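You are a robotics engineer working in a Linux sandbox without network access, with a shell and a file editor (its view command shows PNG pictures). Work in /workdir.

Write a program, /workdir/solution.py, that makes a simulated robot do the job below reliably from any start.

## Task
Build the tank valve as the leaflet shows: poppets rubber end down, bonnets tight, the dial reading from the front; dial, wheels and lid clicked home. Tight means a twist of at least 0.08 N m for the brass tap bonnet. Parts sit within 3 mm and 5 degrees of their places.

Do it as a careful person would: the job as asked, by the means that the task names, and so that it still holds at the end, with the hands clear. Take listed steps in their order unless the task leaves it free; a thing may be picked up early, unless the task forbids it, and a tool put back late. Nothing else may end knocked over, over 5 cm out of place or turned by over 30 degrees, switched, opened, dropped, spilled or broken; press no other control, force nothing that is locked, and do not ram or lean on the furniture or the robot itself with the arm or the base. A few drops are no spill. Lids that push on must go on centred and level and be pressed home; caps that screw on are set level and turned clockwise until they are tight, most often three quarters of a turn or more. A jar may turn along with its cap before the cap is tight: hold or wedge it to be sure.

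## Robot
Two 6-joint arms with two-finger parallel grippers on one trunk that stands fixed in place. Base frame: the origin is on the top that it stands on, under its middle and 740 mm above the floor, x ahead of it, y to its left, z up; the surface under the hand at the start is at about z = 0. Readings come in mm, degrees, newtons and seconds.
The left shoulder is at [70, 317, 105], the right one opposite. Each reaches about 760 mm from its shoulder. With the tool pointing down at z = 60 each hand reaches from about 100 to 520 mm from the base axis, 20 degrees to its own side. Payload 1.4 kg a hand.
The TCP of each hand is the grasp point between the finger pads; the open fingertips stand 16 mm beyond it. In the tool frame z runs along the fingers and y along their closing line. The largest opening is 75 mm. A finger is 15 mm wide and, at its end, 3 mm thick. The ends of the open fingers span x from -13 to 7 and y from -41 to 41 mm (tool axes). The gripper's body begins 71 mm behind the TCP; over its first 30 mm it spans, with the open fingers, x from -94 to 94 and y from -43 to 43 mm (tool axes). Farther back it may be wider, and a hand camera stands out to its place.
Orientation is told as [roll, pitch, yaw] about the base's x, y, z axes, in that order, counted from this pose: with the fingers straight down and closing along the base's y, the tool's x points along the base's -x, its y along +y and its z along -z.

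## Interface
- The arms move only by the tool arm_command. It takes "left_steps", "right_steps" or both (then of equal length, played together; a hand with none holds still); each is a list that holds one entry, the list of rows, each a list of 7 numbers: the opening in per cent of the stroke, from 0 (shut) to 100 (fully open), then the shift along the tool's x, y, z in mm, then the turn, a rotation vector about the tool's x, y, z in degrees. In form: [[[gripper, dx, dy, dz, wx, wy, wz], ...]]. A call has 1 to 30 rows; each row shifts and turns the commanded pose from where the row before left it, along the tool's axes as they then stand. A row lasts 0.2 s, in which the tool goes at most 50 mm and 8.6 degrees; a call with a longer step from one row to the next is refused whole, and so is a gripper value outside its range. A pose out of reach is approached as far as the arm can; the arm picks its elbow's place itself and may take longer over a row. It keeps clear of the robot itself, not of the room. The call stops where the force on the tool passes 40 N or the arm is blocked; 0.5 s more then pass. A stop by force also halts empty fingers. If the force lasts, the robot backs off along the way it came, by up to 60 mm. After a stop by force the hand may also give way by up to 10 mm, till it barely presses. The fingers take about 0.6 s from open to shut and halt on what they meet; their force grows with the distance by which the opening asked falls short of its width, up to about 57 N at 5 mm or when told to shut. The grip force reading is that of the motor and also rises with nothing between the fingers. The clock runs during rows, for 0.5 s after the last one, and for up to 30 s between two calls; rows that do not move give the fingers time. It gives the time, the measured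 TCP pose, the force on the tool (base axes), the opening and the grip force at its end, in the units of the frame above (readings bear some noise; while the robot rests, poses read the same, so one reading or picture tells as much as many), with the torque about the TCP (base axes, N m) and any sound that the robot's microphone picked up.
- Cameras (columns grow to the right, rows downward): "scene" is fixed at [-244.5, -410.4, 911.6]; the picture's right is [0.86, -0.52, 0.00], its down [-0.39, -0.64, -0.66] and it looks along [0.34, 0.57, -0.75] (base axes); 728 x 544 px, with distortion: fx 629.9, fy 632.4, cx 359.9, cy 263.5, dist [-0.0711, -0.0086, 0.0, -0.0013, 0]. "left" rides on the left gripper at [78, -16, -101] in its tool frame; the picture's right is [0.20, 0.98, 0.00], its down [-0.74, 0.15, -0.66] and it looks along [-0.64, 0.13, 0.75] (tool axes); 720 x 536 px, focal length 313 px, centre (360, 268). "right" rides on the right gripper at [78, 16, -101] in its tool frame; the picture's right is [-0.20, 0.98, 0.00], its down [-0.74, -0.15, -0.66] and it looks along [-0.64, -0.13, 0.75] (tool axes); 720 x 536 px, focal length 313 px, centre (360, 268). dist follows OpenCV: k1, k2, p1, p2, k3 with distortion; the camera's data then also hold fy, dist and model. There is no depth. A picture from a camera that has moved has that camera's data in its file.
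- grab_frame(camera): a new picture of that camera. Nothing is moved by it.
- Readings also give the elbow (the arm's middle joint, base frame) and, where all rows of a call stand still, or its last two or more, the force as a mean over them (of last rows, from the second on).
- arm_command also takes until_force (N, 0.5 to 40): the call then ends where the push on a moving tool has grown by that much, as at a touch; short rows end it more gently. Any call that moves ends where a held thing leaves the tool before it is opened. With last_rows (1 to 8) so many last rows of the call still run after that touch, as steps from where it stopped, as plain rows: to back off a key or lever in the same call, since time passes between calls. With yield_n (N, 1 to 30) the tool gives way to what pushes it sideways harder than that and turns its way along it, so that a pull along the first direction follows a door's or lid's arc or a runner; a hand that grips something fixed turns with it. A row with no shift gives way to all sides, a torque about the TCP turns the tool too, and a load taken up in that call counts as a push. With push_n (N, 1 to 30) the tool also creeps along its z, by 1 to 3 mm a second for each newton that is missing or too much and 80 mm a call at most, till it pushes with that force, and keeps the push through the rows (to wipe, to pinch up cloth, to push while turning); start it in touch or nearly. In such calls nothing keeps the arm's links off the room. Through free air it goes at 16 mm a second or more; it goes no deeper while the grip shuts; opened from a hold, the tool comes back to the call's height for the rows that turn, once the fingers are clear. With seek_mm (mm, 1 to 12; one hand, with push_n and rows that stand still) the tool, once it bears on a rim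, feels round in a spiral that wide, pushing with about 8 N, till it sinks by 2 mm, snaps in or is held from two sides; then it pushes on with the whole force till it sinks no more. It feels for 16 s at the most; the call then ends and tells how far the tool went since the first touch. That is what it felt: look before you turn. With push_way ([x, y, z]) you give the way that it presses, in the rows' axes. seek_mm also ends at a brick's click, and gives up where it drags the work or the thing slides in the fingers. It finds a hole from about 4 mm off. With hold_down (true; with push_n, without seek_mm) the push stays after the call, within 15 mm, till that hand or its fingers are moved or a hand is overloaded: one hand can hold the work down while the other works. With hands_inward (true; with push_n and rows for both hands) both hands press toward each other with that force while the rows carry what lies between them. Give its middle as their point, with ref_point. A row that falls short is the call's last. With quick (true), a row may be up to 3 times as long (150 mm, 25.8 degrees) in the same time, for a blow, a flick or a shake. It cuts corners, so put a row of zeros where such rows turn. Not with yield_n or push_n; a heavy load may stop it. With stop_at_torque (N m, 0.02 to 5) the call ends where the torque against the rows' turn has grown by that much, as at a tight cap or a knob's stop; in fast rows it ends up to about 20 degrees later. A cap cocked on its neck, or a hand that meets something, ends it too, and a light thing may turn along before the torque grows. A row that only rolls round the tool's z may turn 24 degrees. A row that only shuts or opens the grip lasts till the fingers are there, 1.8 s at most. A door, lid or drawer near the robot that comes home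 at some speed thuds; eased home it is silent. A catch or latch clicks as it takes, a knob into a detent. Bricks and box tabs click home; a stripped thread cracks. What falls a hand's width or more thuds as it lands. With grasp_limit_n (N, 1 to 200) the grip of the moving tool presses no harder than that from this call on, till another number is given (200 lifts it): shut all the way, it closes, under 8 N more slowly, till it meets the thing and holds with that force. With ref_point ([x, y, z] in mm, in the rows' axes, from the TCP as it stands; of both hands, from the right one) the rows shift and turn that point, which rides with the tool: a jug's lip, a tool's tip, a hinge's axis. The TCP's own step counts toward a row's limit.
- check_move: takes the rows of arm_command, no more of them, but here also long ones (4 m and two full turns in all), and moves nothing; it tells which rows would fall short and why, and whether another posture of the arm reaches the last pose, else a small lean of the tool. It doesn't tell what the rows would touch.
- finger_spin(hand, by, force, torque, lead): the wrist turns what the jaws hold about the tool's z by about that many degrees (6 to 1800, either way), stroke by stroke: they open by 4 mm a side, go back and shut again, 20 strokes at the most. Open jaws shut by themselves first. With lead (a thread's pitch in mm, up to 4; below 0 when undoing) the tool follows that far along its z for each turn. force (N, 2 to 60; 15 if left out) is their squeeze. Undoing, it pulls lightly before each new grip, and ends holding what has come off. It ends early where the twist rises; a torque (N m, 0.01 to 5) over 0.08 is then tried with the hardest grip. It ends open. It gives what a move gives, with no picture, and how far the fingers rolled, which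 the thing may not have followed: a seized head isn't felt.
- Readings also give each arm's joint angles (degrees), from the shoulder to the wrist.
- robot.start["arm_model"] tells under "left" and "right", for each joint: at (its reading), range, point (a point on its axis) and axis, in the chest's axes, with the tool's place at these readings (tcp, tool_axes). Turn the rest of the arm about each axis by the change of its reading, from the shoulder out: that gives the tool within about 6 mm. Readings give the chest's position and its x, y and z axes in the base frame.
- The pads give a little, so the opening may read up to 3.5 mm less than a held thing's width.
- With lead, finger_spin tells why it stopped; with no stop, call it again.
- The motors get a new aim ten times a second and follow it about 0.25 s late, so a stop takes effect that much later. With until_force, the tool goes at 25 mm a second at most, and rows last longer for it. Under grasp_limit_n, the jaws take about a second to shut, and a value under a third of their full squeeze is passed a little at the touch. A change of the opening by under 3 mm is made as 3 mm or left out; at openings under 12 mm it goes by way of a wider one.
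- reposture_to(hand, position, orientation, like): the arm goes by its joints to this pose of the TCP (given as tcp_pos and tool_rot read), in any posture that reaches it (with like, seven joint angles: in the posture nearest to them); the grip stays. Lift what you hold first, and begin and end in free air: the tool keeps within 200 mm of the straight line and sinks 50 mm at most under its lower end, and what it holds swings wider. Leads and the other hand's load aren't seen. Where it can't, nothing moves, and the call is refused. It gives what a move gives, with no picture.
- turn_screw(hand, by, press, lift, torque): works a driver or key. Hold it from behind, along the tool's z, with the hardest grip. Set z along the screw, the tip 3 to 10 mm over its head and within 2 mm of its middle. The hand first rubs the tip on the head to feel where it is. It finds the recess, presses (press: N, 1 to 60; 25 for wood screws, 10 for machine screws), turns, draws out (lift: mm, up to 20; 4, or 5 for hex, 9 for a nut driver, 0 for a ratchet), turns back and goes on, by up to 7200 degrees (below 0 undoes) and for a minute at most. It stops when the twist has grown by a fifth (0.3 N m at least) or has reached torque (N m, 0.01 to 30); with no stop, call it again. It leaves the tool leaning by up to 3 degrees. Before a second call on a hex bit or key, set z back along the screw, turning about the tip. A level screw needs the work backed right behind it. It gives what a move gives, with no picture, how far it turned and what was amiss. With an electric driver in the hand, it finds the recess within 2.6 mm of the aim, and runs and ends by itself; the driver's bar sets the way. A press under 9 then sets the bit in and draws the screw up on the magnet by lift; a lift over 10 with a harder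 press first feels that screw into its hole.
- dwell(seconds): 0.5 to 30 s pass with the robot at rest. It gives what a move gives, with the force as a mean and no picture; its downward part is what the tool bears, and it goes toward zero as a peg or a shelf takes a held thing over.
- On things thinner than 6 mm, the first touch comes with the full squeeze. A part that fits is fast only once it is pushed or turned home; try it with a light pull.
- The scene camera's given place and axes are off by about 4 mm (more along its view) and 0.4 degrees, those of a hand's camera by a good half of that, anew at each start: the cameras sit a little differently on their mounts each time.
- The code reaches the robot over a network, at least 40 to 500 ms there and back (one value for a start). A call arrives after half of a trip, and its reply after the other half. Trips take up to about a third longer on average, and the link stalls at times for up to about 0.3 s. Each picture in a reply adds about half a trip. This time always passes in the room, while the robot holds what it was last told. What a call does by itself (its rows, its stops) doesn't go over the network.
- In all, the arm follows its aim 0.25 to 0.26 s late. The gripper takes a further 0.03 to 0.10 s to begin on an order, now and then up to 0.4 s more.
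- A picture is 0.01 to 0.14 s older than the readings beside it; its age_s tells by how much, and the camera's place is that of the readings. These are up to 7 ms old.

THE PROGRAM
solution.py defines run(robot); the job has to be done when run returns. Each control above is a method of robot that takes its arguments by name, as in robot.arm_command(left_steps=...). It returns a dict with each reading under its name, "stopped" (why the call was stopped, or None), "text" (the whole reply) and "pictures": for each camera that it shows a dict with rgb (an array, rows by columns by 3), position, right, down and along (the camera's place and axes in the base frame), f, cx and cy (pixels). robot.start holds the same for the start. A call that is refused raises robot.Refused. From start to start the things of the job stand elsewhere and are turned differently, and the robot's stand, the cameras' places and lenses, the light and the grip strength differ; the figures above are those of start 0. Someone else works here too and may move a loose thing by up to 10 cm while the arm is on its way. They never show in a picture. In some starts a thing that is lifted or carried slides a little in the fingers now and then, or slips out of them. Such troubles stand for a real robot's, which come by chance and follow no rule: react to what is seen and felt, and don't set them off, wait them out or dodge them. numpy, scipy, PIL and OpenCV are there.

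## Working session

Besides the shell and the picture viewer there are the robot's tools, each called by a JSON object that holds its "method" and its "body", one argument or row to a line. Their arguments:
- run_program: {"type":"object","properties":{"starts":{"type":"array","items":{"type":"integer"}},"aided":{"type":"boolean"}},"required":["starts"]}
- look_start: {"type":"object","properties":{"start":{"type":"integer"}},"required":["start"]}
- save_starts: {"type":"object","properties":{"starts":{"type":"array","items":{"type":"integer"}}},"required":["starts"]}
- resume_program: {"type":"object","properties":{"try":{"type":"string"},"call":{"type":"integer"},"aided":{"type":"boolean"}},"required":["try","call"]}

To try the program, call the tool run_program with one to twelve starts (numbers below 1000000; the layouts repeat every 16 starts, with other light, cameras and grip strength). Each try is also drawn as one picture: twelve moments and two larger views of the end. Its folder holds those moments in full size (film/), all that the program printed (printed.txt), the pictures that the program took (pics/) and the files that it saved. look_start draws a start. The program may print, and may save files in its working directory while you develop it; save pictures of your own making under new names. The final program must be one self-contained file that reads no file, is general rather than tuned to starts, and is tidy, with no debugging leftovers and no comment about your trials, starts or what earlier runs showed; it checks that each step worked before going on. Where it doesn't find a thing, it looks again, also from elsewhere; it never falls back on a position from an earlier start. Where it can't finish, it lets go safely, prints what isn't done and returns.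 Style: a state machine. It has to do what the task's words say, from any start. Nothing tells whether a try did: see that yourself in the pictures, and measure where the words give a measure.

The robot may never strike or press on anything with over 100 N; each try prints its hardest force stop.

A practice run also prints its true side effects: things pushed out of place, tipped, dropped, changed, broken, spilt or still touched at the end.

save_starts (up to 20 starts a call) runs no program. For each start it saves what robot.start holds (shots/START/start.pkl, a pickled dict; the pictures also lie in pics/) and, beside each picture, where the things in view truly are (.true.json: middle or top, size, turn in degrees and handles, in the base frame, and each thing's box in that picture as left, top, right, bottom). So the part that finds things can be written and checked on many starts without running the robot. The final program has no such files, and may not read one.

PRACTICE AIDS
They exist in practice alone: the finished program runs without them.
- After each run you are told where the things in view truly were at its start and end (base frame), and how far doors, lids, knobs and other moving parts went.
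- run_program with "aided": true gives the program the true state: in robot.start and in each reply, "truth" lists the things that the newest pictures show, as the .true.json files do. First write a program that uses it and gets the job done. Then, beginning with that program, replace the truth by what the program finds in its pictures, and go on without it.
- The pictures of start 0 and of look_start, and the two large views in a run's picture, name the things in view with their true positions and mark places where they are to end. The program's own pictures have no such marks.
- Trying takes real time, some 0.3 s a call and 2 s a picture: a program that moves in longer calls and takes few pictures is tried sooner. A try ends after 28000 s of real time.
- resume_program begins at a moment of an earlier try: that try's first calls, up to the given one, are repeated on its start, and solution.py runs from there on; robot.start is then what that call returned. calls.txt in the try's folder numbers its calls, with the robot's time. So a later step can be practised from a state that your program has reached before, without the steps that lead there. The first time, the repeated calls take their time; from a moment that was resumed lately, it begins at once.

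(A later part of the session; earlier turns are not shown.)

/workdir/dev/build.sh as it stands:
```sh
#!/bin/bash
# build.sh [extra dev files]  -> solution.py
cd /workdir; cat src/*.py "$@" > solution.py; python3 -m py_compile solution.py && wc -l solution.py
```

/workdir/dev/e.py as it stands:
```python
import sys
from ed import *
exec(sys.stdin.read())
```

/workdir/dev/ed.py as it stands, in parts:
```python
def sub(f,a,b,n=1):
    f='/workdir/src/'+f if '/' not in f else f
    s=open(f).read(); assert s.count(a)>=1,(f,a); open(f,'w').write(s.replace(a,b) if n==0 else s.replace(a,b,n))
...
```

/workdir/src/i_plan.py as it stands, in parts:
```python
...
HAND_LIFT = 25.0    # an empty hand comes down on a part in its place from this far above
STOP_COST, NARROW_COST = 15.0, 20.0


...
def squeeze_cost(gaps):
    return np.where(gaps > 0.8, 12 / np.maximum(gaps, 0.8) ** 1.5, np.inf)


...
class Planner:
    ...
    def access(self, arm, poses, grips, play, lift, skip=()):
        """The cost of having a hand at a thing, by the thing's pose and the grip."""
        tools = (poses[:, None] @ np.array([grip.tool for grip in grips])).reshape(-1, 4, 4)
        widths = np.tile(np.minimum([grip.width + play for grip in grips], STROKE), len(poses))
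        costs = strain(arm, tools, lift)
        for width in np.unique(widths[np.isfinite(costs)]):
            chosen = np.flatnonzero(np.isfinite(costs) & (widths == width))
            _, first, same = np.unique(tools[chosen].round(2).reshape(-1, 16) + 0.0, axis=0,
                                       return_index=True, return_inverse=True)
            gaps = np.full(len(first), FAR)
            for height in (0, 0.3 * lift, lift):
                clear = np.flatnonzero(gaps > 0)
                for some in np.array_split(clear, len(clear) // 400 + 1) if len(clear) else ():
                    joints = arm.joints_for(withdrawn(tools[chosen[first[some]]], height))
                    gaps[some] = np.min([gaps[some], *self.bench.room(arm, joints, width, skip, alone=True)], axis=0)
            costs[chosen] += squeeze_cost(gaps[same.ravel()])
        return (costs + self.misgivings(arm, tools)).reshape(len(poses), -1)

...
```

```bash
cd /workdir; python3 dev/e.py <<'E'
sub('i_plan.py','''STOP_COST, NARROW_COST = 15.0, 20.0
''','''GRAZE = 2.5         # where nothing else will do, a gap may seem short by so much: it is known no better
STOP_COST, NARROW_COST = 15.0, 20.0
''')
sub('i_plan.py','''    return np.where(gaps > 0.8, 12 / np.maximum(gaps, 0.8) ** 1.5, np.inf)
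''','''    return np.select([gaps > 0.8, gaps > -GRAZE], [12 / np.maximum(gaps, 0.8) ** 1.5, 150 - 60 * gaps], np.inf)
''')
sub('i_plan.py','''                clear = np.flatnonzero(gaps > 0)
''','''                clear = np.flatnonzero(gaps > -GRAZE)
''')
E
cd dev; time ONLY="housing|stub" OMP_NUM_THREADS=1 python3 g13.py 10; time N=8 C=70 OMP_NUM_THREADS=1 python3 g13.py
```

```text
bad 0 of 36
0/6   right bonnet     bonnet left  cost  70.6 from [260. 501.] tilt 0/0 w 25 bite 4 RELAY [106.  82.  11.] 90>90 0.3s
10/0   housing          housing left  cost 122.3 from [753.  12.] tilt 68/68 w 3 bite 6 RELAY [150. -60.   0.] 0>0 1.7s
10/0   right hose stub  hose st right cost 160.6 from [ 749. -115.] tilt 53/53 w 26 bite 4.0 RELAY [ 240. -210.    0.] 0>0 0.4s
10/1   housing          housing left  cost 131.3 from [751.  13.] tilt 68/68 w 3 bite 4 RELAY [180. -60.   0.] 0>0 2.2s
10/1   right hose stub  hose st right cost 165.1 from [ 751. -114.] tilt 53/53 w 26 bite 4.0 RELAY [ 240. -210.    0.] 0>0 0.3s
10/2   right bonnet     bonnet left  cost  73.2 from [ 124. -153.] tilt 8/8 w 25 bite 4 RELAY [398. 104.  11.] 90>90 0.3s
10/2   housing          housing left  cost 125.2 from [753.  17.] tilt 68/68 w 3 bite 6 RELAY [150. -60.   0.] 0>0 1.6s
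10/2   right hose stub  hose st right cost 182.0 from [ 748. -119.] tilt 57/57 w 26 bite 4.0 RELAY [ 240. -210.    0.] 0>0 0.3s
10/3   right bonnet     bonnet left  cost  71.5 from [ 123. -155.] tilt 8/8 w 25 bite 4 RELAY [398. 104.  11.] 90>90 0.4s
10/3   housing          housing left  cost 122.4 from [753.  14.] tilt 68/68 w 3 bite 6 RELAY [150. -60.   0.] 0>0 1.6s
10/3   right hose stub  hose st right cost 165.9 from [ 749. -117.] tilt 53/53 w 26 bite 4.0 RELAY [ 240. -210.    0.] 0>0 0.3s
10/4   housing          housing left  cost 125.5 from [753.  15.] tilt 68/68 w 3 bite 6 RELAY [180. -60.   0.] 0>0 1.5s
10/4   right hose stub  hose st right cost 200.1 from [ 751. -116.] tilt 58/58 w 26 bite 3 RELAY [ 240. -210.    0.] 0>0 0.3s
10/5   housing          housing left  cost 133.1 from [754.  15.] tilt 68/68 w 3 bite 4 RELAY [180. -60.   0.] 0>0 2.1s
10/5   right hose stub  hose st right cost 170.0 from [ 751. -116.] tilt 57/57 w 26 bite 4.0 RELAY [ 240. -210.    0.] 0>0 0.3s
10/6   housing          hose st right cost  70.6 from [ 616. -122.] tilt 38/38 w 40 bite 2 RELAY [ 240. -210.    0.] 0>0 0.6s
10/6   housing          housing left  cost 128.9 from [753.  16.] tilt 65/65 w 3 bite 4 RELAY [180. -60.   0.] 0>0 2.2s
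10/6   right hose stub  hose st right cost 182.2 from [ 750. -115.] tilt 57/57 w 26 bite 4.0 RELAY [ 240. -210.    0.] 0>0 0.3s
10/7   right bonnet     bonnet left  cost  73.2 from [ 126. -151.] tilt 8/8 w 25 bite 4 RELAY [398. 104.  11.] 90>90 0.4s
10/7   housing          housing left  cost 127.6 from [755.  13.] tilt 68/68 w 3 bite 4 RELAY [180. -60.   0.] 0>0 2.0s
10/7   right hose stub  hose st right cost 153.9 from [ 753. -115.] tilt 49/49 w 26 bite 4.0 RELAY [180. -30.   0.] 0>0 0.4s
11/0   right bonnet     bonnet left  cost  70.7 from [233. 297.] tilt 8/8 w 25 bite 4 RELAY [316. 180.  11.] 90>90 0.4s
11/1   right bonnet     bonnet left  cost  70.5 from [236. 297.] tilt 0/0 w 25 bite 4 RELAY [196.  60.  11.] 90>90 0.4s
11/7   right bonnet     bonnet left  cost  73.4 from [236. 298.] tilt 8/8 w 25 bite 4 RELAY [316. 180.  11.] 90>90 0.4s
12/1   right bonnet     bonnet left  cost  70.1 from [358. 174.] tilt 0/0 w 25 bite 4 RELAY [428. 224.  11.] 90>90 0.5s
12/5   right bonnet     bonnet left  cost  73.7 from [359. 172.] tilt 0/0 w 25 bite 4 RELAY [120. 106.  11.] 90>90 0.5s
12/7   right bonnet     bonnet left  cost  71.5 from [359. 173.] tilt 0/0 w 25 bite 4 RELAY [120. 106.  11.] 90>90 0.5s
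13/0   right bonnet     bonnet left  cost  73.5 from [143. 351.] tilt 30/60 w 25 bite 4  0.8s
13/1   right bonnet     bonnet left  cost  70.6 from [145. 349.] tilt 30/60 w 25 bite 4  0.6s
Still running in the background as job /tmp/bash_jobs.1000/383b88b9455e (pid 12806).
real	1m45.892s
user	3m17.374s
sys	0m6.526s
```

```bash
tail -n 15 /tmp/bash_jobs.1000/383b88b9455e/stdout; cat /tmp/bash_jobs.1000/383b88b9455e/stderr; cd /workdir; cp -r src bak/src_031; dev/build.sh dev/trace.py
```

```text
10/6   housing          housing left  cost 128.9 from [753.  16.] tilt 65/65 w 3 bite 4 RELAY [180. -60.   0.] 0>0 2.2s
10/6   right hose stub  hose st right cost 182.2 from [ 750. -115.] tilt 57/57 w 26 bite 4.0 RELAY [ 240. -210.    0.] 0>0 0.3s
10/7   right bonnet     bonnet left  cost  73.2 from [ 126. -151.] tilt 8/8 w 25 bite 4 RELAY [398. 104.  11.] 90>90 0.4s
10/7   housing          housing left  cost 127.6 from [755.  13.] tilt 68/68 w 3 bite 4 RELAY [180. -60.   0.] 0>0 2.0s
10/7   right hose stub  hose st right cost 153.9 from [ 753. -115.] tilt 49/49 w 26 bite 4.0 RELAY [180. -30.   0.] 0>0 0.4s
11/0   right bonnet     bonnet left  cost  70.7 from [233. 297.] tilt 8/8 w 25 bite 4 RELAY [316. 180.  11.] 90>90 0.4s
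11/1   right bonnet     bonnet left  cost  70.5 from [236. 297.] tilt 0/0 w 25 bite 4 RELAY [196.  60.  11.] 90>90 0.4s
11/7   right bonnet     bonnet left  cost  73.4 from [236. 298.] tilt 8/8 w 25 bite 4 RELAY [316. 180.  11.] 90>90 0.4s
12/1   right bonnet     bonnet left  cost  70.1 from [358. 174.] tilt 0/0 w 25 bite 4 RELAY [428. 224.  11.] 90>90 0.5s
12/5   right bonnet     bonnet left  cost  73.7 from [359. 172.] tilt 0/0 w 25 bite 4 RELAY [120. 106.  11.] 90>90 0.5s
12/7   right bonnet     bonnet left  cost  71.5 from [359. 173.] tilt 0/0 w 25 bite 4 RELAY [120. 106.  11.] 90>90 0.5s
13/0   right bonnet     bonnet left  cost  73.5 from [143. 351.] tilt 30/60 w 25 bite 4  0.8s
13/1   right bonnet     bonnet left  cost  70.6 from [145. 349.] tilt 30/60 w 25 bite 4  0.6s
13/4   right bonnet     bonnet left  cost 126.3 from [145. 347.] tilt 30/30 w 32 bite 3 RELAY [180. 196.  11.] 90>90 0.7s
bad 0 of 128

real	1m45.892s
user	3m17.374s
sys	0m6.526s

real	9m28.558s
user	18m23.609s
sys	0m14.786s
2755 solution.py
```

{"method": "run_program", "body": {
  "starts": [178,179,180,181,182,183,184,185,186,187,188,189]
}}

```text
start 178: the program ran to its end; ended at 1133 s after 522 calls; force stops 0; side effects: none; picture: runs/031_start178/film.png
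truly, at the start (base frame, mm): tap poppet middle [125.0, 6.0, 24.0], turned -77.0 degrees; tap poppet middle [171.0, -82.0, 14.0], turned -155.0 degrees; gauge magnet rotor middle [362.0, 300.0, 10.0], turned 77.0 degrees; yellow valve housing middle [378.0, -347.0, 38.0], turned 87.0 degrees; vent hose stub middle [236.0, -237.0, 19.0], turned 119.0 degrees; vent hose stub middle [350.0, -483.0, 19.0], turned 30.0 degrees; brass tap bonnet middle [319.0, 83.0, 16.0], turned -98.0 degrees; red hand wheel middle [455.0, 4.0, 8.0], turned 51.0 degrees; brass tap bonnet middle [154.0, 176.0, 16.0], turned -51.0 degrees; green hand wheel middle [278.0, 326.0, 8.0], turned 77.0 degrees; level dial middle [318.0, 187.0, 8.0], turned 148.0 degrees; clear housing lid middle [455.0, 144.0, 14.0], turned 33.0 degrees; tank valve leaflet middle [578.0, -278.0, 133.0], turned -89.0 degrees; small drilled block middle [129.0, -14.0, 11.0], turned -77.0 degrees
truly, at the end (base frame, mm): yellow valve housing middle [315.0, -100.0, 78.0], turned 90.0 degrees; vent hose stub middle [314.0, -177.0, 97.0], turned -90.0 degrees; vent hose stub middle [315.0, -22.0, 97.0], turned 90.0 degrees; brass tap bonnet middle [329.0, -73.0, 88.0], turned -120.0 degrees; red hand wheel middle [329.0, -73.0, 101.0], turned 30.0 degrees; brass tap bonnet middle [329.0, -127.0, 88.0], turned -120.0 degrees; green hand wheel middle [329.0, -127.0, 101.0], turned 180.0 degrees; level dial middle [293.0, -100.0, 82.0], turned -91.0 degrees; clear housing lid middle [315.0, -100.0, 123.0], turned -90.0 degrees
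Setback: the rotor has slipped out of the fingers
The valve is built.

start 179: the program ran to its end; ended at 1077 s after 505 calls; force stops 0; side effects: none; picture: runs/031_start179/film.png
truly, at the start (base frame, mm): tap poppet middle [174.0, 80.0, 24.0], turned -76.0 degrees; tap poppet middle [192.0, -69.0, 14.0], turned 35.0 degrees; yellow valve housing middle [425.0, -323.0, 38.0], turned -149.0 degrees; vent hose stub middle [406.0, -459.0, 19.0], turned 43.0 degrees; vent hose stub middle [125.0, -496.0, 19.0], turned -94.0 degrees; brass tap bonnet middle [328.0, 185.0, 16.0], turned -104.0 degrees; red hand wheel middle [129.0, -86.0, 8.0], turned -86.0 degrees; brass tap bonnet middle [173.0, 272.0, 11.0], turned 11.0 degrees; green hand wheel middle [50.0, 98.0, 8.0], turned 27.0 degrees; level dial middle [321.0, 236.0, 8.0], turned -94.0 degrees; clear housing lid middle [446.0, 119.0, 14.0], turned 174.0 degrees; tank valve leaflet middle [653.0, -135.0, 133.0], turned -91.0 degrees; small drilled block middle [179.0, 60.0, 11.0], turned -76.0 degrees
truly, at the end (base frame, mm): yellow valve housing middle [315.0, -100.0, 78.0], turned -90.0 degrees; vent hose stub middle [316.0, -23.0, 97.0], turned 90.0 degrees; vent hose stub middle [315.0, -178.0, 97.0], turned -90.0 degrees; brass tap bonnet middle [329.0, -73.0, 88.0], turned -60.0 degrees; red hand wheel middle [329.0, -73.0, 101.0], turned -90.0 degrees; brass tap bonnet middle [329.0, -127.0, 88.0], turned 179.0 degrees; green hand wheel middle [329.0, -127.0, 101.0], turned -60.0 degrees; level dial middle [293.0, -100.0, 82.0], turned -90.0 degrees; clear housing lid middle [315.0, -100.0, 123.0], turned 90.0 degrees
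The valve is built.

start 180: the program ran to its end; ended at 1025 s after 536 calls; force stops 0; side effects: none; picture: runs/031_start180/film.png
truly, at the start (base frame, mm): tap poppet middle [352.0, 145.0, 24.0], turned -69.0 degrees; tap poppet middle [366.0, 108.0, 24.0], turned -69.0 degrees; gauge magnet rotor middle [416.0, 47.0, 10.0], turned -100.0 degrees; yellow valve housing middle [429.0, -302.0, 38.0], turned -80.0 degrees; vent hose stub middle [143.0, -159.0, 19.0], turned 24.0 degrees; vent hose stub middle [276.0, -590.0, 19.0], turned 37.0 degrees; brass tap bonnet middle [162.0, 96.0, 16.0], turned -123.0 degrees; brass tap bonnet middle [311.0, 212.0, 11.0], turned -179.0 degrees; green hand wheel middle [169.0, 227.0, 8.0], turned -150.0 degrees; level dial middle [410.0, 297.0, 8.0], turned -120.0 degrees; clear housing lid middle [593.0, 174.0, 14.0], turned -88.0 degrees; small drilled block middle [359.0, 126.0, 11.0], turned -69.0 degrees; tank valve leaflet middle [667.0, -224.0, 133.0], turned -90.0 degrees
truly, at the end (base frame, mm): yellow valve housing middle [315.0, -100.0, 78.0], turned -90.0 degrees; vent hose stub middle [315.0, -177.0, 97.0], turned -90.0 degrees; vent hose stub middle [315.0, -22.0, 97.0], turned 90.0 degrees; brass tap bonnet middle [329.0, -73.0, 88.0], turned -120.0 degrees; red hand wheel middle [329.0, -73.0, 101.0], turned -90.0 degrees; brass tap bonnet middle [329.0, -127.0, 88.0], turned 178.0 degrees; green hand wheel middle [329.0, -127.0, 101.0], turned 150.0 degrees; level dial middle [293.0, -100.0, 82.0], turned -90.0 degrees; clear housing lid middle [315.0, -100.0, 123.0], turned 180.0 degrees
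Setback: the dial has slipped out of the fingers
Setback: the fingers did not get down to the green wheel
The valve is built.

start 181: the program ran to its end; ended at 1045 s after 507 calls; force stops 0; side effects: none; picture: runs/031_start181/film.png
truly, at the start (base frame, mm): tap poppet middle [276.0, -59.0, 24.0], turned -54.0 degrees; tap poppet middle [357.0, -152.0, 14.0], turned -14.0 degrees; gauge magnet rotor middle [356.0, 123.0, 10.0], turned -149.0 degrees; yellow valve housing middle [150.0, -520.0, 38.0], turned -148.0 degrees; vent hose stub middle [402.0, -553.0, 19.0], turned -39.0 degrees; vent hose stub middle [499.0, -360.0, 19.0], turned 6.0 degrees; brass tap bonnet middle [166.0, 28.0, 11.0], turned 174.0 degrees; red hand wheel middle [262.0, -166.0, 8.0], turned 27.0 degrees; brass tap bonnet middle [262.0, 18.0, 16.0], turned -57.0 degrees; green hand wheel middle [467.0, 64.0, 8.0], turned 99.0 degrees; level dial middle [255.0, 75.0, 8.0], turned 20.0 degrees; clear housing lid middle [457.0, -83.0, 14.0], turned 179.0 degrees; tank valve leaflet middle [660.0, -353.0, 133.0], turned -89.0 degrees; small drilled block middle [287.0, -75.0, 11.0], turned -54.0 degrees
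truly, at the end (base frame, mm): tap poppet middle [329.0, -327.0, 76.0], turned -43.0 degrees; yellow valve housing middle [315.0, -300.0, 78.0], turned -90.0 degrees; vent hose stub middle [315.0, -378.0, 97.0], turned -90.0 degrees; vent hose stub middle [315.0, -223.0, 97.0], turned 90.0 degrees; red hand wheel middle [329.0, -273.0, 101.0], turned -120.0 degrees; green hand wheel middle [329.0, -327.0, 101.0], turned 59.0 degrees; level dial middle [293.0, -300.0, 82.0], turned -91.0 degrees; clear housing lid middle [315.0, -300.0, 123.0], turned -180.0 degrees
The valve is built.

start 182: the program ran to its end; ended at 1219 s after 669 calls; force stops 0; side effects: none; picture: runs/031_start182/film.png
truly, at the start (base frame, mm): tap poppet middle [168.0, -63.0, 24.0], turned -96.0 degrees; tap poppet middle [281.0, -34.0, 14.0], turned 34.0 degrees; gauge magnet rotor middle [289.0, 95.0, 10.0], turned -34.0 degrees; yellow valve housing middle [107.0, -619.0, 38.0], turned -116.0 degrees; vent hose stub middle [303.0, -653.0, 19.0], turned 57.0 degrees; vent hose stub middle [243.0, -303.0, 19.0], turned -65.0 degrees; brass tap bonnet middle [294.0, 15.0, 16.0], turned -74.0 degrees; red hand wheel middle [507.0, -83.0, 8.0], turned -110.0 degrees; brass tap bonnet middle [266.0, 176.0, 11.0], turned 154.0 degrees; green hand wheel middle [203.0, 80.0, 8.0], turned 170.0 degrees; level dial middle [402.0, 35.0, 8.0], turned -96.0 degrees; clear housing lid middle [556.0, 137.0, 14.0], turned -109.0 degrees; tank valve leaflet middle [537.0, -414.0, 133.0], turned -98.0 degrees; small drilled block middle [166.0, -82.0, 11.0], turned -96.0 degrees
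truly, at the end (base frame, mm): yellow valve housing middle [315.0, -200.0, 78.0], turned -90.0 degrees; vent hose stub middle [316.0, -278.0, 97.0], turned -90.0 degrees; vent hose stub middle [315.0, -123.0, 97.0], turned 90.0 degrees; brass tap bonnet middle [329.0, -173.0, 88.0], turned -120.0 degrees; red hand wheel middle [329.0, -173.0, 101.0], turned -89.0 degrees; brass tap bonnet middle [329.0, -227.0, 88.0], turned -60.0 degrees; green hand wheel middle [329.0, -227.0, 101.0], turned 150.0 degrees; level dial middle [293.0, -200.0, 82.0], turned -90.0 degrees; clear housing lid middle [315.0, -200.0, 123.0], turned -90.0 degrees
Setback: the left hose stub does not go in
The valve is built.

start 183: the program ran to its end; ended at 1210 s after 544 calls; force stops 0; side effects: none; picture: runs/031_start183/film.png
truly, at the start (base frame, mm): tap poppet middle [380.0, 125.0, 24.0], turned -99.0 degrees; tap poppet middle [173.0, -78.0, 14.0], turned 62.0 degrees; gauge magnet rotor middle [457.0, -43.0, 10.0], turned 147.0 degrees; yellow valve housing middle [313.0, -405.0, 38.0], turned -169.0 degrees; vent hose stub middle [400.0, -236.0, 19.0], turned 120.0 degrees; vent hose stub middle [146.0, -191.0, 19.0], turned -93.0 degrees; brass tap bonnet middle [137.0, 181.0, 16.0], turned -86.0 degrees; red hand wheel middle [260.0, 147.0, 8.0], turned 117.0 degrees; brass tap bonnet middle [232.0, 254.0, 11.0], turned 93.0 degrees; green hand wheel middle [449.0, 63.0, 8.0], turned 80.0 degrees; level dial middle [347.0, 326.0, 8.0], turned 34.0 degrees; clear housing lid middle [572.0, 192.0, 14.0], turned 107.0 degrees; small drilled block middle [377.0, 105.0, 11.0], turned -99.0 degrees; tank valve leaflet middle [655.0, -268.0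, 133.0], turned -96.0 degrees
truly, at the end (base frame, mm): yellow valve housing middle [315.0, -100.0, 78.0], turned -90.0 degrees; vent hose stub middle [315.0, -178.0, 97.0], turned -90.0 degrees; vent hose stub middle [316.0, -22.0, 97.0], turned 90.0 degrees; brass tap bonnet middle [329.0, -73.0, 88.0], turned 120.0 degrees; red hand wheel middle [329.0, -73.0, 101.0], turned 91.0 degrees; green hand wheel middle [329.0, -127.0, 101.0], turned 59.0 degrees; level dial middle [293.0, -100.0, 82.0], turned -91.0 degrees; clear housing lid middle [315.0, -100.0, 123.0], turned 90.0 degrees
Setback: the fingers did not get down to the bonnet
The valve is built.

start 184: the program ran to its end; ended at 1165 s after 626 calls; force stops 2, the hardest at 45 N; side effects: none; picture: runs/031_start184/film.png
truly, at the start (base frame, mm): gauge magnet rotor middle [447.0, 79.0, 10.0], turned -122.0 degrees; yellow valve housing middle [422.0, -243.0, 38.0], turned 71.0 degrees; vent hose stub middle [294.0, -362.0, 19.0], turned -177.0 degrees; vent hose stub middle [158.0, -210.0, 19.0], turned -14.0 degrees; red hand wheel middle [160.0, 91.0, 8.0], turned 33.0 degrees; brass tap bonnet middle [172.0, 406.0, 11.0], turned -15.0 degrees; green hand wheel middle [463.0, 196.0, 8.0], turned 21.0 degrees; level dial middle [382.0, 410.0, 8.0], turned 67.0 degrees; clear housing lid middle [519.0, 334.0, 14.0], turned 18.0 degrees; small drilled block middle [315.0, 192.0, 11.0], turned -58.0 degrees; tank valve leaflet middle [662.0, -111.0, 133.0], turned -92.0 degrees
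truly, at the end (base frame, mm): yellow valve housing middle [316.0, 0.0, 78.0], turned 90.0 degrees; vent hose stub middle [315.0, -77.0, 97.0], turned -90.0 degrees; vent hose stub middle [316.0, 78.0, 97.0], turned 90.0 degrees; brass tap bonnet middle [329.0, 27.0, 88.0], turned 119.0 degrees; red hand wheel middle [329.0, 27.0, 101.0], turned -30.0 degrees; level dial middle [293.0, 0.0, 82.0], turned -91.0 degrees; clear housing lid middle [316.0, 0.0, 123.0], turned 0.0 degrees; small drilled block middle [315.0, 192.0, 11.0], turned -58.0 degrees
Setback: the poppet has slipped out of the fingers
The lid is in its place, but was not felt to get fast.
The valve is built.

start 185: the program ran to its end; ended at 948 s after 491 calls; force stops 0; side effects: none; picture: runs/031_start185/film.png
truly, at the start (base frame, mm): tap poppet middle [371.0, 178.0, 24.0], turned -65.0 degrees; tap poppet middle [171.0, 82.0, 14.0], turned 175.0 degrees; gauge magnet rotor middle [318.0, 450.0, 10.0], turned 118.0 degrees; yellow valve housing middle [259.0, -244.0, 38.0], turned -160.0 degrees; vent hose stub middle [386.0, -262.0, 19.0], turned 85.0 degrees; vent hose stub middle [421.0, -388.0, 19.0], turned 95.0 degrees; brass tap bonnet middle [145.0, 234.0, 16.0], turned -63.0 degrees; red hand wheel middle [137.0, 1.0, 8.0], turned -103.0 degrees; brass tap bonnet middle [236.0, 252.0, 11.0], turned 120.0 degrees; green hand wheel middle [462.0, 39.0, 8.0], turned -87.0 degrees; level dial middle [331.0, 318.0, 8.0], turned -119.0 degrees; clear housing lid middle [532.0, 373.0, 14.0], turned 88.0 degrees; small drilled block middle [379.0, 160.0, 11.0], turned -65.0 degrees; tank valve leaflet middle [633.0, -27.0, 133.0], turned -98.0 degrees
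truly, at the end (base frame, mm): yellow valve housing middle [315.0, 0.0, 78.0], turned -90.0 degrees; vent hose stub middle [315.0, -77.0, 97.0], turned -90.0 degrees; vent hose stub middle [315.0, 78.0, 97.0], turned 90.0 degrees; brass tap bonnet middle [329.0, 27.0, 88.0], turned 120.0 degrees; red hand wheel middle [329.0, 27.0, 101.0], turned -151.0 degrees; level dial middle [293.0, 0.0, 82.0], turned -89.0 degrees; clear housing lid middle [315.0, 0.0, 123.0], turned 0.0 degrees
The valve is built.

start 186: the program ran to its end; ended at 1423 s after 768 calls; force stops 0; side effects: none; picture: runs/031_start186/film.png
truly, at the start (base frame, mm): tap poppet middle [372.0, -285.0, 24.0], turned -28.0 degrees; tap poppet middle [408.0, -304.0, 24.0], turned -28.0 degrees; gauge magnet rotor middle [254.0, -361.0, 10.0], turned -95.0 degrees; yellow valve housing middle [753.0, 14.0, 38.0], turned -171.0 degrees; vent hose stub middle [615.0, -125.0, 19.0], turned -141.0 degrees; vent hose stub middle [750.0, -116.0, 19.0], turned -120.0 degrees; brass tap bonnet middle [221.0, -121.0, 16.0], turned -10.0 degrees; red hand wheel middle [318.0, -23.0, 8.0], turned 99.0 degrees; brass tap bonnet middle [121.0, -170.0, 11.0], turned -95.0 degrees; green hand wheel middle [313.0, -101.0, 8.0], turned 142.0 degrees; level dial middle [109.0, -92.0, 8.0], turned -1.0 degrees; clear housing lid middle [221.0, 137.0, 14.0], turned 46.0 degrees; small drilled block middle [390.0, -294.0, 11.0], turned -28.0 degrees; tank valve leaflet middle [595.0, 227.0, 133.0], turned -4.0 degrees
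truly, at the end (base frame, mm): yellow valve housing middle [500.0, -85.0, 78.0], turned 0.0 degrees; vent hose stub middle [422.0, -85.0, 97.0], turned -180.0 degrees; vent hose stub middle [577.0, -85.0, 97.0], turned 0.0 degrees; brass tap bonnet middle [473.0, -71.0, 88.0], turned -150.0 degrees; red hand wheel middle [473.0, -71.0, 101.0], turned 59.0 degrees; brass tap bonnet middle [527.0, -71.0, 88.0], turned -93.0 degrees; green hand wheel middle [527.0, -71.0, 101.0], turned -91.0 degrees; level dial middle [500.0, -107.0, 82.0], turned 1.0 degrees; clear housing lid middle [500.0, -85.0, 123.0], turned 0.0 degrees; small drilled block middle [390.0, -295.0, 11.0], turned -28.0 degrees
Setback: the fingers did not get down to the bonnet
The valve is built.

start 187: the program ran to its end; ended at 965 s after 503 calls; force stops 0; side effects: none; picture: runs/031_start187/film.png
truly, at the start (base frame, mm): tap poppet middle [151.0, 169.0, 24.0], turned -78.0 degrees; tap poppet middle [151.0, 38.0, 14.0], turned 49.0 degrees; yellow valve housing middle [295.0, -298.0, 38.0], turned 22.0 degrees; vent hose stub middle [431.0, -361.0, 19.0], turned 116.0 degrees; vent hose stub middle [84.0, -142.0, 19.0], turned -46.0 degrees; brass tap bonnet middle [327.0, 180.0, 16.0], turned -67.0 degrees; red hand wheel middle [184.0, -82.0, 8.0], turned 45.0 degrees; brass tap bonnet middle [220.0, 304.0, 11.0], turned 159.0 degrees; green hand wheel middle [427.0, 380.0, 8.0], turned -163.0 degrees; level dial middle [336.0, 251.0, 8.0], turned -99.0 degrees; clear housing lid middle [460.0, 208.0, 14.0], turned 76.0 degrees; tank valve leaflet middle [608.0, -154.0, 133.0], turned -94.0 degrees; small drilled block middle [155.0, 150.0, 11.0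], turned -78.0 degrees
truly, at the end (base frame, mm): yellow valve housing middle [315.0, 0.0, 78.0], turned 89.0 degrees; vent hose stub middle [314.0, -78.0, 97.0], turned -90.0 degrees; vent hose stub middle [315.0, 77.0, 97.0], turned 89.0 degrees; brass tap bonnet middle [329.0, 27.0, 88.0], turned -60.0 degrees; red hand wheel middle [329.0, 27.0, 101.0], turned 150.0 degrees; green hand wheel middle [329.0, -27.0, 101.0], turned 180.0 degrees; level dial middle [293.0, 0.0, 82.0], turned -90.0 degrees; clear housing lid middle [315.0, 0.0, 123.0], turned 89.0 degrees
The valve is built.

start 188: the program ran to its end; ended at 1166 s after 586 calls; force stops 0; side effects: none; picture: runs/031_start188/film.png
truly, at the start (base frame, mm): tap poppet middle [241.0, 57.0, 24.0], turned -116.0 degrees; gauge magnet rotor middle [529.0, 166.0, 10.0], turned 70.0 degrees; yellow valve housing middle [295.0, -315.0, 38.0], turned 166.0 degrees; vent hose stub middle [317.0, -473.0, 19.0], turned -67.0 degrees; vent hose stub middle [148.0, -333.0, 19.0], turned -160.0 degrees; brass tap bonnet middle [159.0, 81.0, 11.0], turned -100.0 degrees; red hand wheel middle [174.0, -34.0, 8.0], turned -28.0 degrees; brass tap bonnet middle [374.0, 174.0, 11.0], turned -1.0 degrees; green hand wheel middle [220.0, 345.0, 8.0], turned -178.0 degrees; level dial middle [232.0, 184.0, 8.0], turned -139.0 degrees; clear housing lid middle [566.0, 54.0, 14.0], turned 89.0 degrees; tank valve leaflet middle [578.0, -294.0, 133.0], turned -94.0 degrees; small drilled block middle [250.0, 75.0, 11.0], turned -116.0 degrees
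truly, at the end (base frame, mm): yellow valve housing middle [315.0, -100.0, 78.0], turned -90.0 degrees; vent hose stub middle [316.0, -22.0, 97.0], turned 90.0 degrees; vent hose stub middle [316.0, -177.0, 97.0], turned -90.0 degrees; red hand wheel middle [329.0, -73.0, 101.0], turned -30.0 degrees; green hand wheel middle [329.0, -127.0, 101.0], turned 120.0 degrees; level dial middle [293.0, -100.0, 82.0], turned -89.0 degrees; clear housing lid middle [315.0, -100.0, 123.0], turned 180.0 degrees
Setback: the left arm cannot reach that pose
The valve is built.

start 189: the program ran to its end; ended at 1212 s after 599 calls; force stops 2, the hardest at 43 N; side effects: none; picture: runs/031_start189/film.png
truly, at the start (base frame, mm): tap poppet middle [343.0, 198.0, 24.0], turned -76.0 degrees; tap poppet middle [195.0, 52.0, 14.0], turned -32.0 degrees; gauge magnet rotor middle [97.0, 68.0, 10.0], turned -91.0 degrees; yellow valve housing middle [275.0, -241.0, 38.0], turned -123.0 degrees; vent hose stub middle [414.0, -225.0, 19.0], turned -68.0 degrees; vent hose stub middle [465.0, -409.0, 19.0], turned -30.0 degrees; brass tap bonnet middle [180.0, 197.0, 16.0], turned -120.0 degrees; red hand wheel middle [460.0, -96.0, 8.0], turned -166.0 degrees; brass tap bonnet middle [160.0, 357.0, 11.0], turned 24.0 degrees; green hand wheel middle [461.0, 48.0, 8.0], turned -164.0 degrees; level dial middle [219.0, 416.0, 8.0], turned 135.0 degrees; clear housing lid middle [481.0, 376.0, 14.0], turned 107.0 degrees; small drilled block middle [348.0, 179.0, 11.0], turned -76.0 degrees; tank valve leaflet middle [617.0, -28.0, 133.0], turned -92.0 degrees
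truly, at the end (base frame, mm): yellow valve housing middle [315.0, 0.0, 78.0], turned -90.0 degrees; vent hose stub middle [314.0, -77.0, 97.0], turned -90.0 degrees; vent hose stub middle [314.0, 78.0, 97.0], turned 90.0 degrees; red hand wheel middle [329.0, 27.0, 101.0], turned -150.0 degrees; green hand wheel middle [329.0, -27.0, 101.0], turned -179.0 degrees; level dial middle [293.0, 0.0, 82.0], turned -90.0 degrees; clear housing lid middle [315.0, 0.0, 123.0], turned -90.0 degrees; small drilled block middle [348.0, 179.0, 11.0], turned -76.0 degrees
Setback: the fingers did not get down to the bonnet
Setback: the dial has slipped out of the fingers
The green wheel is in its place, but was not felt to get fast.
The valve is built.
```

```bash
cd /workdir; cat dev/sb.sh dev/brief.sh; cat src/f_arm.py; ls runs/031_start184; grep -n -i "click" runs/031_start184/log.txt | cut -c1-220
```

```text
#!/bin/bash
# sb.sh run_dir [before] [after]: the log round each setback
for c in $(grep "PRINT Setback" $1/log.txt | awk '{print substr($2,2)}'); do echo "=== $1 call $c"; W=${W:-190} dev/brief.sh $1 $((c-${2:-7})) $((c+${3:-0})) | grep -v "^c[0-9]* \(SURVEY\|PLAN\|RECOVER\)"; done
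#!/bin/bash
# brief.sh run_dir [from_call] [to_call]
awk -v a=${2:-0} -v b=${3:-9999} '{c=substr($2,2)+0; if (c>=a && c<=b) print}' $1/log.txt | grep -v "lag mm\|${HIDE:-base off\|in hand\|FOUND\| base valve\| base housing}" | sed 's/stopped in row \([0-9]*\) ([a-z]* hand): the force on the tool changed by as much as was asked/STOP\1/; s/{.until_force.: \([0-9.]*\)}/u\1/; s/stops so far: [0-9]*, the hardest at [0-9]* N//; s/{.hand.*1.25}//; s/  */ /g; s/^ *[0-9]* c/c/' | cut -c1-${W:-170}
# --------------------------------------------------------------------------------------
# One arm: its calls to the robot, and the errors of its readings.
# --------------------------------------------------------------------------------------

class Setback(Exception):
    """A step did not go as planned."""


@dataclass
class Load:
    thing: Thing
    grip: Grip
    pose: np.ndarray    # in the tool's frame
    taken: np.ndarray   # the same when it was taken
    width: float        # what the opening read then

    @property
    def pinch(self):
        return pose((0, 0, FINGERTIP - self.grip.bite))

    @property
    def slide(self):
        """How far it has shifted and turned at the pinch since it was taken."""
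        step = to_step(inverse(self.pinch) @ self.pose @ inverse(self.taken) @ self.pinch)
        return norm(step[:3]), norm(step[3:])


class Arm:
    """Poses are true ones unless they are called readings. joints are what the motors tell."""

    def __init__(self, robot, name):
        self.robot, self.name = robot, name
        self.side = 1 if name == "right" else -1
        self.clicked = False    # whether something was heard to click home, and not to pop out again
        self.note(robot.start)
        self.opening = STROKE
        self.offsets, self.mount, self.stand = np.zeros(6), camera_mount(self.side), np.eye(4)
        self.sightings = []     # of the valve: joints, the camera in the valve's frame, weights
        self.tcp_seen = None    # in the camera's frame
        self.load = None

    def note(self, reply):
        rotation = Rotation.from_euler("xyz", reply[self.name + "_tool_rot"], degrees=True)
        self.reading = pose(reply[self.name + "_tcp_pos"], rotation.as_matrix() @ DOWNWARD)
        self.joints = np.delete(np.array(reply[self.name + "_joint angles"], float), 2)
        finer = solve_joints(self.side, self.reading)[0]
        if np.abs(finer - self.joints).max() < 1:
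            self.joints = finer
        self.width = float(reply[self.name + "_grip_width"])
        self.force = np.array(reply[self.name + "_contact_force"], float)
        for sound in re.findall(r"\b(snap|click|pop)s?\b", reply.get("text", "").partition("heard")[2]):
            self.clicked = sound != "pop"

    def frames(self, joints):
        joints = joints + self.offsets
        return [self.stand @ frame for frame in links(self.side, joints + sag(joints))]

    def joints_for(self, tools):
        joints = solve_joints(self.side, inverse(self.stand) @ np.asarray(tools))
        return joints - sag(joints) - self.offsets

    @property
    def tool(self):
        return self.frames(self.joints)[-1][0]

    @property
    def camera(self):
        return self.tool @ self.mount

    @property
    def slipped(self):
        return self.width < self.load.width - max(2.0, 0.2 * self.load.width)

    def look(self):
        view = View(self.robot.grab_frame(camera=self.name)["pictures"][self.name])
        view.camera, view.joints = self.camera, self.joints
        if self.load:
            self.load.thing.pose = self.tool @ self.load.pose
        view.hand = [(gripper_shape(round(self.width)), inverse(self.mount), 1.5)]
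        return view

    # Calibration ----------------------------------------------------------------------

    def find_fingers(self):
        """See where the camera sits on the hand, from the outline of the open fingers."""
        view, nominal = self.look(), camera_mount(self.side)
        view.camera, view.hand = nominal, []
        shape = finger_edges(self.side, self.width)
        depths = [pose(nominal[:3, 2] * depth) for depth in range(-9, 10, 2)]
        (_, start), = search_shape(view, shape, depths, level_shifts(6, 0.6) @ nominal[:3, :3].T, 1)
        fit = fit_shape(shape, start, [view], [5, 5, 5, .1, .1, .1], (4, 3, 2, 1.5))
        if fit.quality > 0.55:
            self.tcp_seen = carry(inverse(nominal), fit.pose[:3, 3])
        return self.tcp_seen is not None

    def assume(self, errors, tilt):
        """Take on errors of the joints' zeros, the camera's mount and the foot. The foot's shift
        is told by the error that it leaves at the home pose, where the readings are about true."""
        self.offsets, self.mount = errors[:6], camera_mount(self.side) @ from_step(errors[6:12])
        self.stand = pose(rotation=turn(np.r_[tilt + errors[15:17], 0]))
        home = links(self.side, HOME)[-1][0, :3, 3] + errors[12:15]
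        self.stand = shifted(self.stand, home - self.frames(HOME)[-1][0, :3, 3])

    def misses(self, valve):
        """What the arm's errors leave unexplained of all that its camera saw, in spreads."""
        found = [] if self.tcp_seen is None else (inverse(self.mount)[:3, 3] - self.tcp_seen) / 0.25
        if not self.sightings:
            return found
        joints, seen, weights = map(np.array, zip(*self.sightings))
        off = seen @ np.linalg.inv(self.frames(joints)[-1] @ self.mount) @ valve
        steps = np.c_[off[:, :3, 3], Rotation.from_matrix(off[:, :3, :3]).as_rotvec(degrees=True)]
        return np.r_[found, np.einsum("nij,nj->ni", weights, steps).ravel()]

    # Moves ----------------------------------------------------------------------------

    def send(self, readings, **options):
        """Command the poses, one a row. Returns why the robot stopped early, if it did."""
        rows = [[100 * self.opening / STROKE] + to_step(inverse(before) @ after).round(3).tolist()
                for before, after in zip([self.reading] + readings, readings)]
        for part in np.array_split(rows, math.ceil(len(rows) / 30)):
            reply = self.robot.arm_command(**{self.name + "_steps": [part.tolist()]}, **options)
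            self.note(reply)
            if reply["stopped"]:
                break
        if self.load and self.slipped:
            raise Setback(f"the {self.load.thing.kind.name} has slipped out of the fingers")
        return reply["stopped"]

    def follow(self, waypoints):
        """Go through rows of joint angles, evenly in between, and ease in and out."""
        path = joint_path([self.joints, *waypoints], 1.0)
        tools = links(self.side, path)[-1]
        turns = np.einsum("nij,nij->n", tools[1:, :3, :3], tools[:-1, :3, :3])
        effort = np.max([np.linalg.norm(np.diff(tools[:, :3, 3], axis=0), axis=1) / 40,
                         np.degrees(np.arccos(np.clip((turns - 1) / 2, -1, 1))) / 7.5,
                         np.abs(np.diff(path[:, :3], axis=0)).max(axis=1) / 5], axis=0)
        effort = np.r_[0, np.cumsum(effort + 1e-6)] * (1.6 if self.load else 1.0)
        paces = np.r_[0.25, 0.5, 0.75, np.ones(max(0, math.ceil(effort[-1] - 3.6))), 0.8, 0.6, 0.4, 0.2, 0.1]
        marks = np.cumsum(paces) / paces.sum() * effort[-1]
        rows = np.stack([np.interp(marks, effort, column) for column in path.T], axis=1)
        return self.send(list(links(self.side, rows)[-1]))

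    def reaches(self, tool):
        return joint_room(self.joints_for(tool))[0] > 0

    def glide(self, tool, pace=15.0, **options):
        """Go straight to a pose, by so many mm a row."""
        if not self.reaches(tool):
            raise Setback(f"the {self.name} arm cannot reach that pose")
        step = to_step(inverse(self.reading) @ links(self.side, self.joints_for(tool))[-1][0])
        count = max(1, math.ceil(max(norm(step[:3]) / pace, norm(step[3:]) / 5)))
        return self.send([self.reading @ from_step(step * k / count) for k in range(1, count + 1)],
                         **options)

    def settle(self, tool, point, within, tries=5):
        """Correct the hand's pose until a point of it is where it would be with the tool at that pose."""
        for _ in range(tries):
            if norm((carry(tool, point) - carry(self.tool, point)) * (1, 1, 0.3)) < within:
                break
            self.glide(tool)

    def short_of(self, tool):
        """How far the fingertips are from where they would be with the tool at a pose."""
        return norm(carry(tool, UP * FINGERTIP) - carry(self.tool, UP * FINGERTIP))

    def lower(self):
        """Go straight down until the hand bears on something, as far as the arm reaches."""
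        while self.reaches(raised(self.tool, -20)) and self.tool[2, 3] > 0:
            height = self.tool[2, 3]
            if self.glide(raised(self.tool, -20), 4, until_force=8) or self.tool[2, 3] > height - 5:
                break

    def rise(self, height, pace=8.0):
        """Go up, as far as the arm reaches."""
        while height > 3 and not self.reaches(withdrawn(self.tool, height)):
            height -= 3
        if height > 3:
            self.glide(withdrawn(self.tool, height), pace)

    def set_fingers(self, opening, **options):
        self.opening = float(np.clip(opening, 0, STROKE))
        return self.send([self.reading] * 3, **options)

    def pause(self):
        """Wait until the arm has stopped swaying."""
        for _ in range(8):
            before = self.reading
            self.note(self.robot.dwell(seconds=0.5))
            if norm((self.reading - before)[:3, 3]) < 0.7:
                break

    def relax(self):
        """Give way to the force on the hand, so that it does not spring when it lets go."""
        for _ in range(3):
            if norm(self.force) > 6:
                self.glide(shifted(self.tool, self.force / 3), 3)

    def press(self, force):
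        """Press straight down, harder and harder up to a force, until there is a click."""
        for push in force * np.array([0.45, 0.75, 1.0]):
            if not self.clicked:
                self.glide(raised(self.tool, -6 - 0.8 * push), 2.5, until_force=push)
                self.relax()

    def seek(self, width):
        """Feel round under the held part for the hole that it has missed."""
        self.send([self.reading] * 3, push_n=9, seek_mm=width, push_way=(-self.tool[2, :3]).round(3).tolist())
        self.relax()

    def swing(self, axis, angle, pitch=0.0, torque=None, pace=7.5):
        """Turn the hand about the z of a frame, by so many degrees a row, along a thread with a pitch.
        Returns whether the twist rose to the torque."""
        angles = np.linspace(0, angle, math.ceil(abs(angle) / pace + 0.01) + 1)[1:]
        hand = inverse(axis) @ self.tool
        joints = self.joints_for([axis @ flat(0, 0, pitch * yaw / 360, yaw) @ hand for yaw in angles])
        if joint_room(joints).min() <= 0:
            raise Setback(f"the {self.name} arm cannot turn that far")
        stopped = self.send(list(links(self.side, joints)[-1]), **({"stop_at_torque": torque} if torque else {}))
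        if stopped and "torque" not in stopped:
            raise Setback(f"the {self.name} hand was stopped as it turned ({stopped})")
        return bool(stopped)


class Calibration:
    """The errors of both arms and the valve's place, as all sights of the valve show them."""

    ARM_SPREAD = [1.5, 1.5, 1.5, 4, 3, 4, 2, 2, 4, .3, .3, .3, 1.5, 1.5, 1.5, .25, .25]
    SPREAD = np.array([12, 12, 1.5, 1, 1.2] + 2 * ARM_SPREAD)      # valve, tilt, arms

    def __init__(self, arms, valve):
        self.arms, self.valve, self.first_pose = arms, valve, valve.pose
        self.errors = np.zeros(len(self.SPREAD))

    def misses(self, errors):
        self.valve.pose = self.first_pose @ flat(errors[0], errors[1], 0, errors[2])
        for arm, own in zip(self.arms, errors[5:].reshape(2, -1)):
            arm.assume(own, errors[3:5])
        return np.concatenate([errors / self.SPREAD] + [arm.misses(self.valve.pose) for arm in self.arms])

    def add(self, arm, view, fit):
        spread = np.linalg.inv(fit.information + 1e-4 * np.eye(6)) + np.diag([.2] * 3 + [.01] * 3)
        arm.sightings.append((view.joints, inverse(fit.pose) @ view.camera,
                              np.linalg.cholesky(np.linalg.inv(spread)).T))
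        self.errors = least_squares(self.misses, self.errors, loss="soft_l1", f_scale=2.0,
                                    x_scale=self.SPREAD, ftol=1e-3).x
        self.misses(self.errors)


def joint_path(waypoints, spacing):
    """Rows of joint angles along straight legs, at most a spacing apart."""
    legs = [np.linspace(a, b, math.ceil(np.abs(b - a).max() / spacing) + 1)[1:]
            for a, b in zip(waypoints, waypoints[1:])]
    return np.vstack([waypoints[0], *legs, waypoints[-1]])


calls.txt
film
film.png
fits.pkl
log.txt
pics
printed.txt
solution.py
states
```

```bash
cd /workdir; grep -n -i "snap\|heard\|PRINT\|40 N\|passes" runs/031_start184/log.txt | cut -c1-200; echo; grep -n -i "snap\|heard\|PRINT\|40 N" runs/031_start189/log.txt | cut -c1-200
```

```text
192: 392 c99  PRINT Setback: the poppet has slipped out of the fingers
884: 746 c390       arm l 10 {'until_force': np.float64(22.5)} t809 tcp [291.7, 1.1, 93.7] F [-1.8, 1.7, 2.1] w 34.2 heard: snap stopped in row 7 (left hand): the force on the tool changed by as much 
946: 772 c415       arm l 10 {'until_force': np.float64(22.5)} t848 tcp [326.6, 29.0, 117.5] F [-0.6, 0.0, 2.7] w 33.0 heard: snap stopped in row 7 (left hand): the force on the tool changed by as muc
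1015: 794 c442       arm l 10 {'until_force': np.float64(22.5)} t882 tcp [327.5, -24.7, 118.4] F [-1.3, 2.3, 0.8] w 32.6 heard: snap stopped in row 8 (left hand): the force on the tool changed by as m
1345: 928 c568       arm l 7 {'until_force': np.float64(13.5)} t1082 tcp [314.4, 3.3, 141.0] F [-2.4, 1.5, 0.1] w 36.5 heard: snap stopped in row 6 (left hand): the force on the tool changed by as muc
1459: 974 c624 PRINT The lid is in its place, but was not felt to get fast.
1464: 976 c626 PRINT The valve is built.

454: 560 c213 PRINT Setback: the fingers did not get down to the bonnet
744: 711 c339 PRINT Setback: the dial has slipped out of the fingers
822: 763 c375       arm l 10 {'until_force': np.float64(22.5)} t828 tcp [288.7, -13.0, 100.2] F [-0.9, 0.4, 2.6] w 34.4 heard: snap stopped in row 7 (left hand): the force on the tool changed by as mu
893: 791 c404       arm r 10 {'until_force': np.float64(22.5)} t871 tcp [331.3, 10.2, 114.3] F [0.1, -0.1, 5.7] w 32.9 heard: snap stopped in row 9 (right hand): the force on the tool changed by as mu
961: 814 c431       arm l 7 {'until_force': np.float64(13.5)} t910 tcp [326.1, -36.6, 122.8] F [0.7, 1.2, 1.0] w 32.6 heard: snap stopped in row 6 (left hand): the force on the tool changed by as much
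1092: 872 c496 PRINT The green wheel is in its place, but was not felt to get fast.
1347: 999 c593       arm l 7 {'until_force': np.float64(13.5)} t1202 tcp [314.7, -5.6, 143.8] F [-1.7, 1.2, -0.2] w 36.3 heard: snap stops so far: 2, the hardest at 43 N stopped in row 5 (left hand): 
1363:1003 c599 PRINT The valve is built.
```

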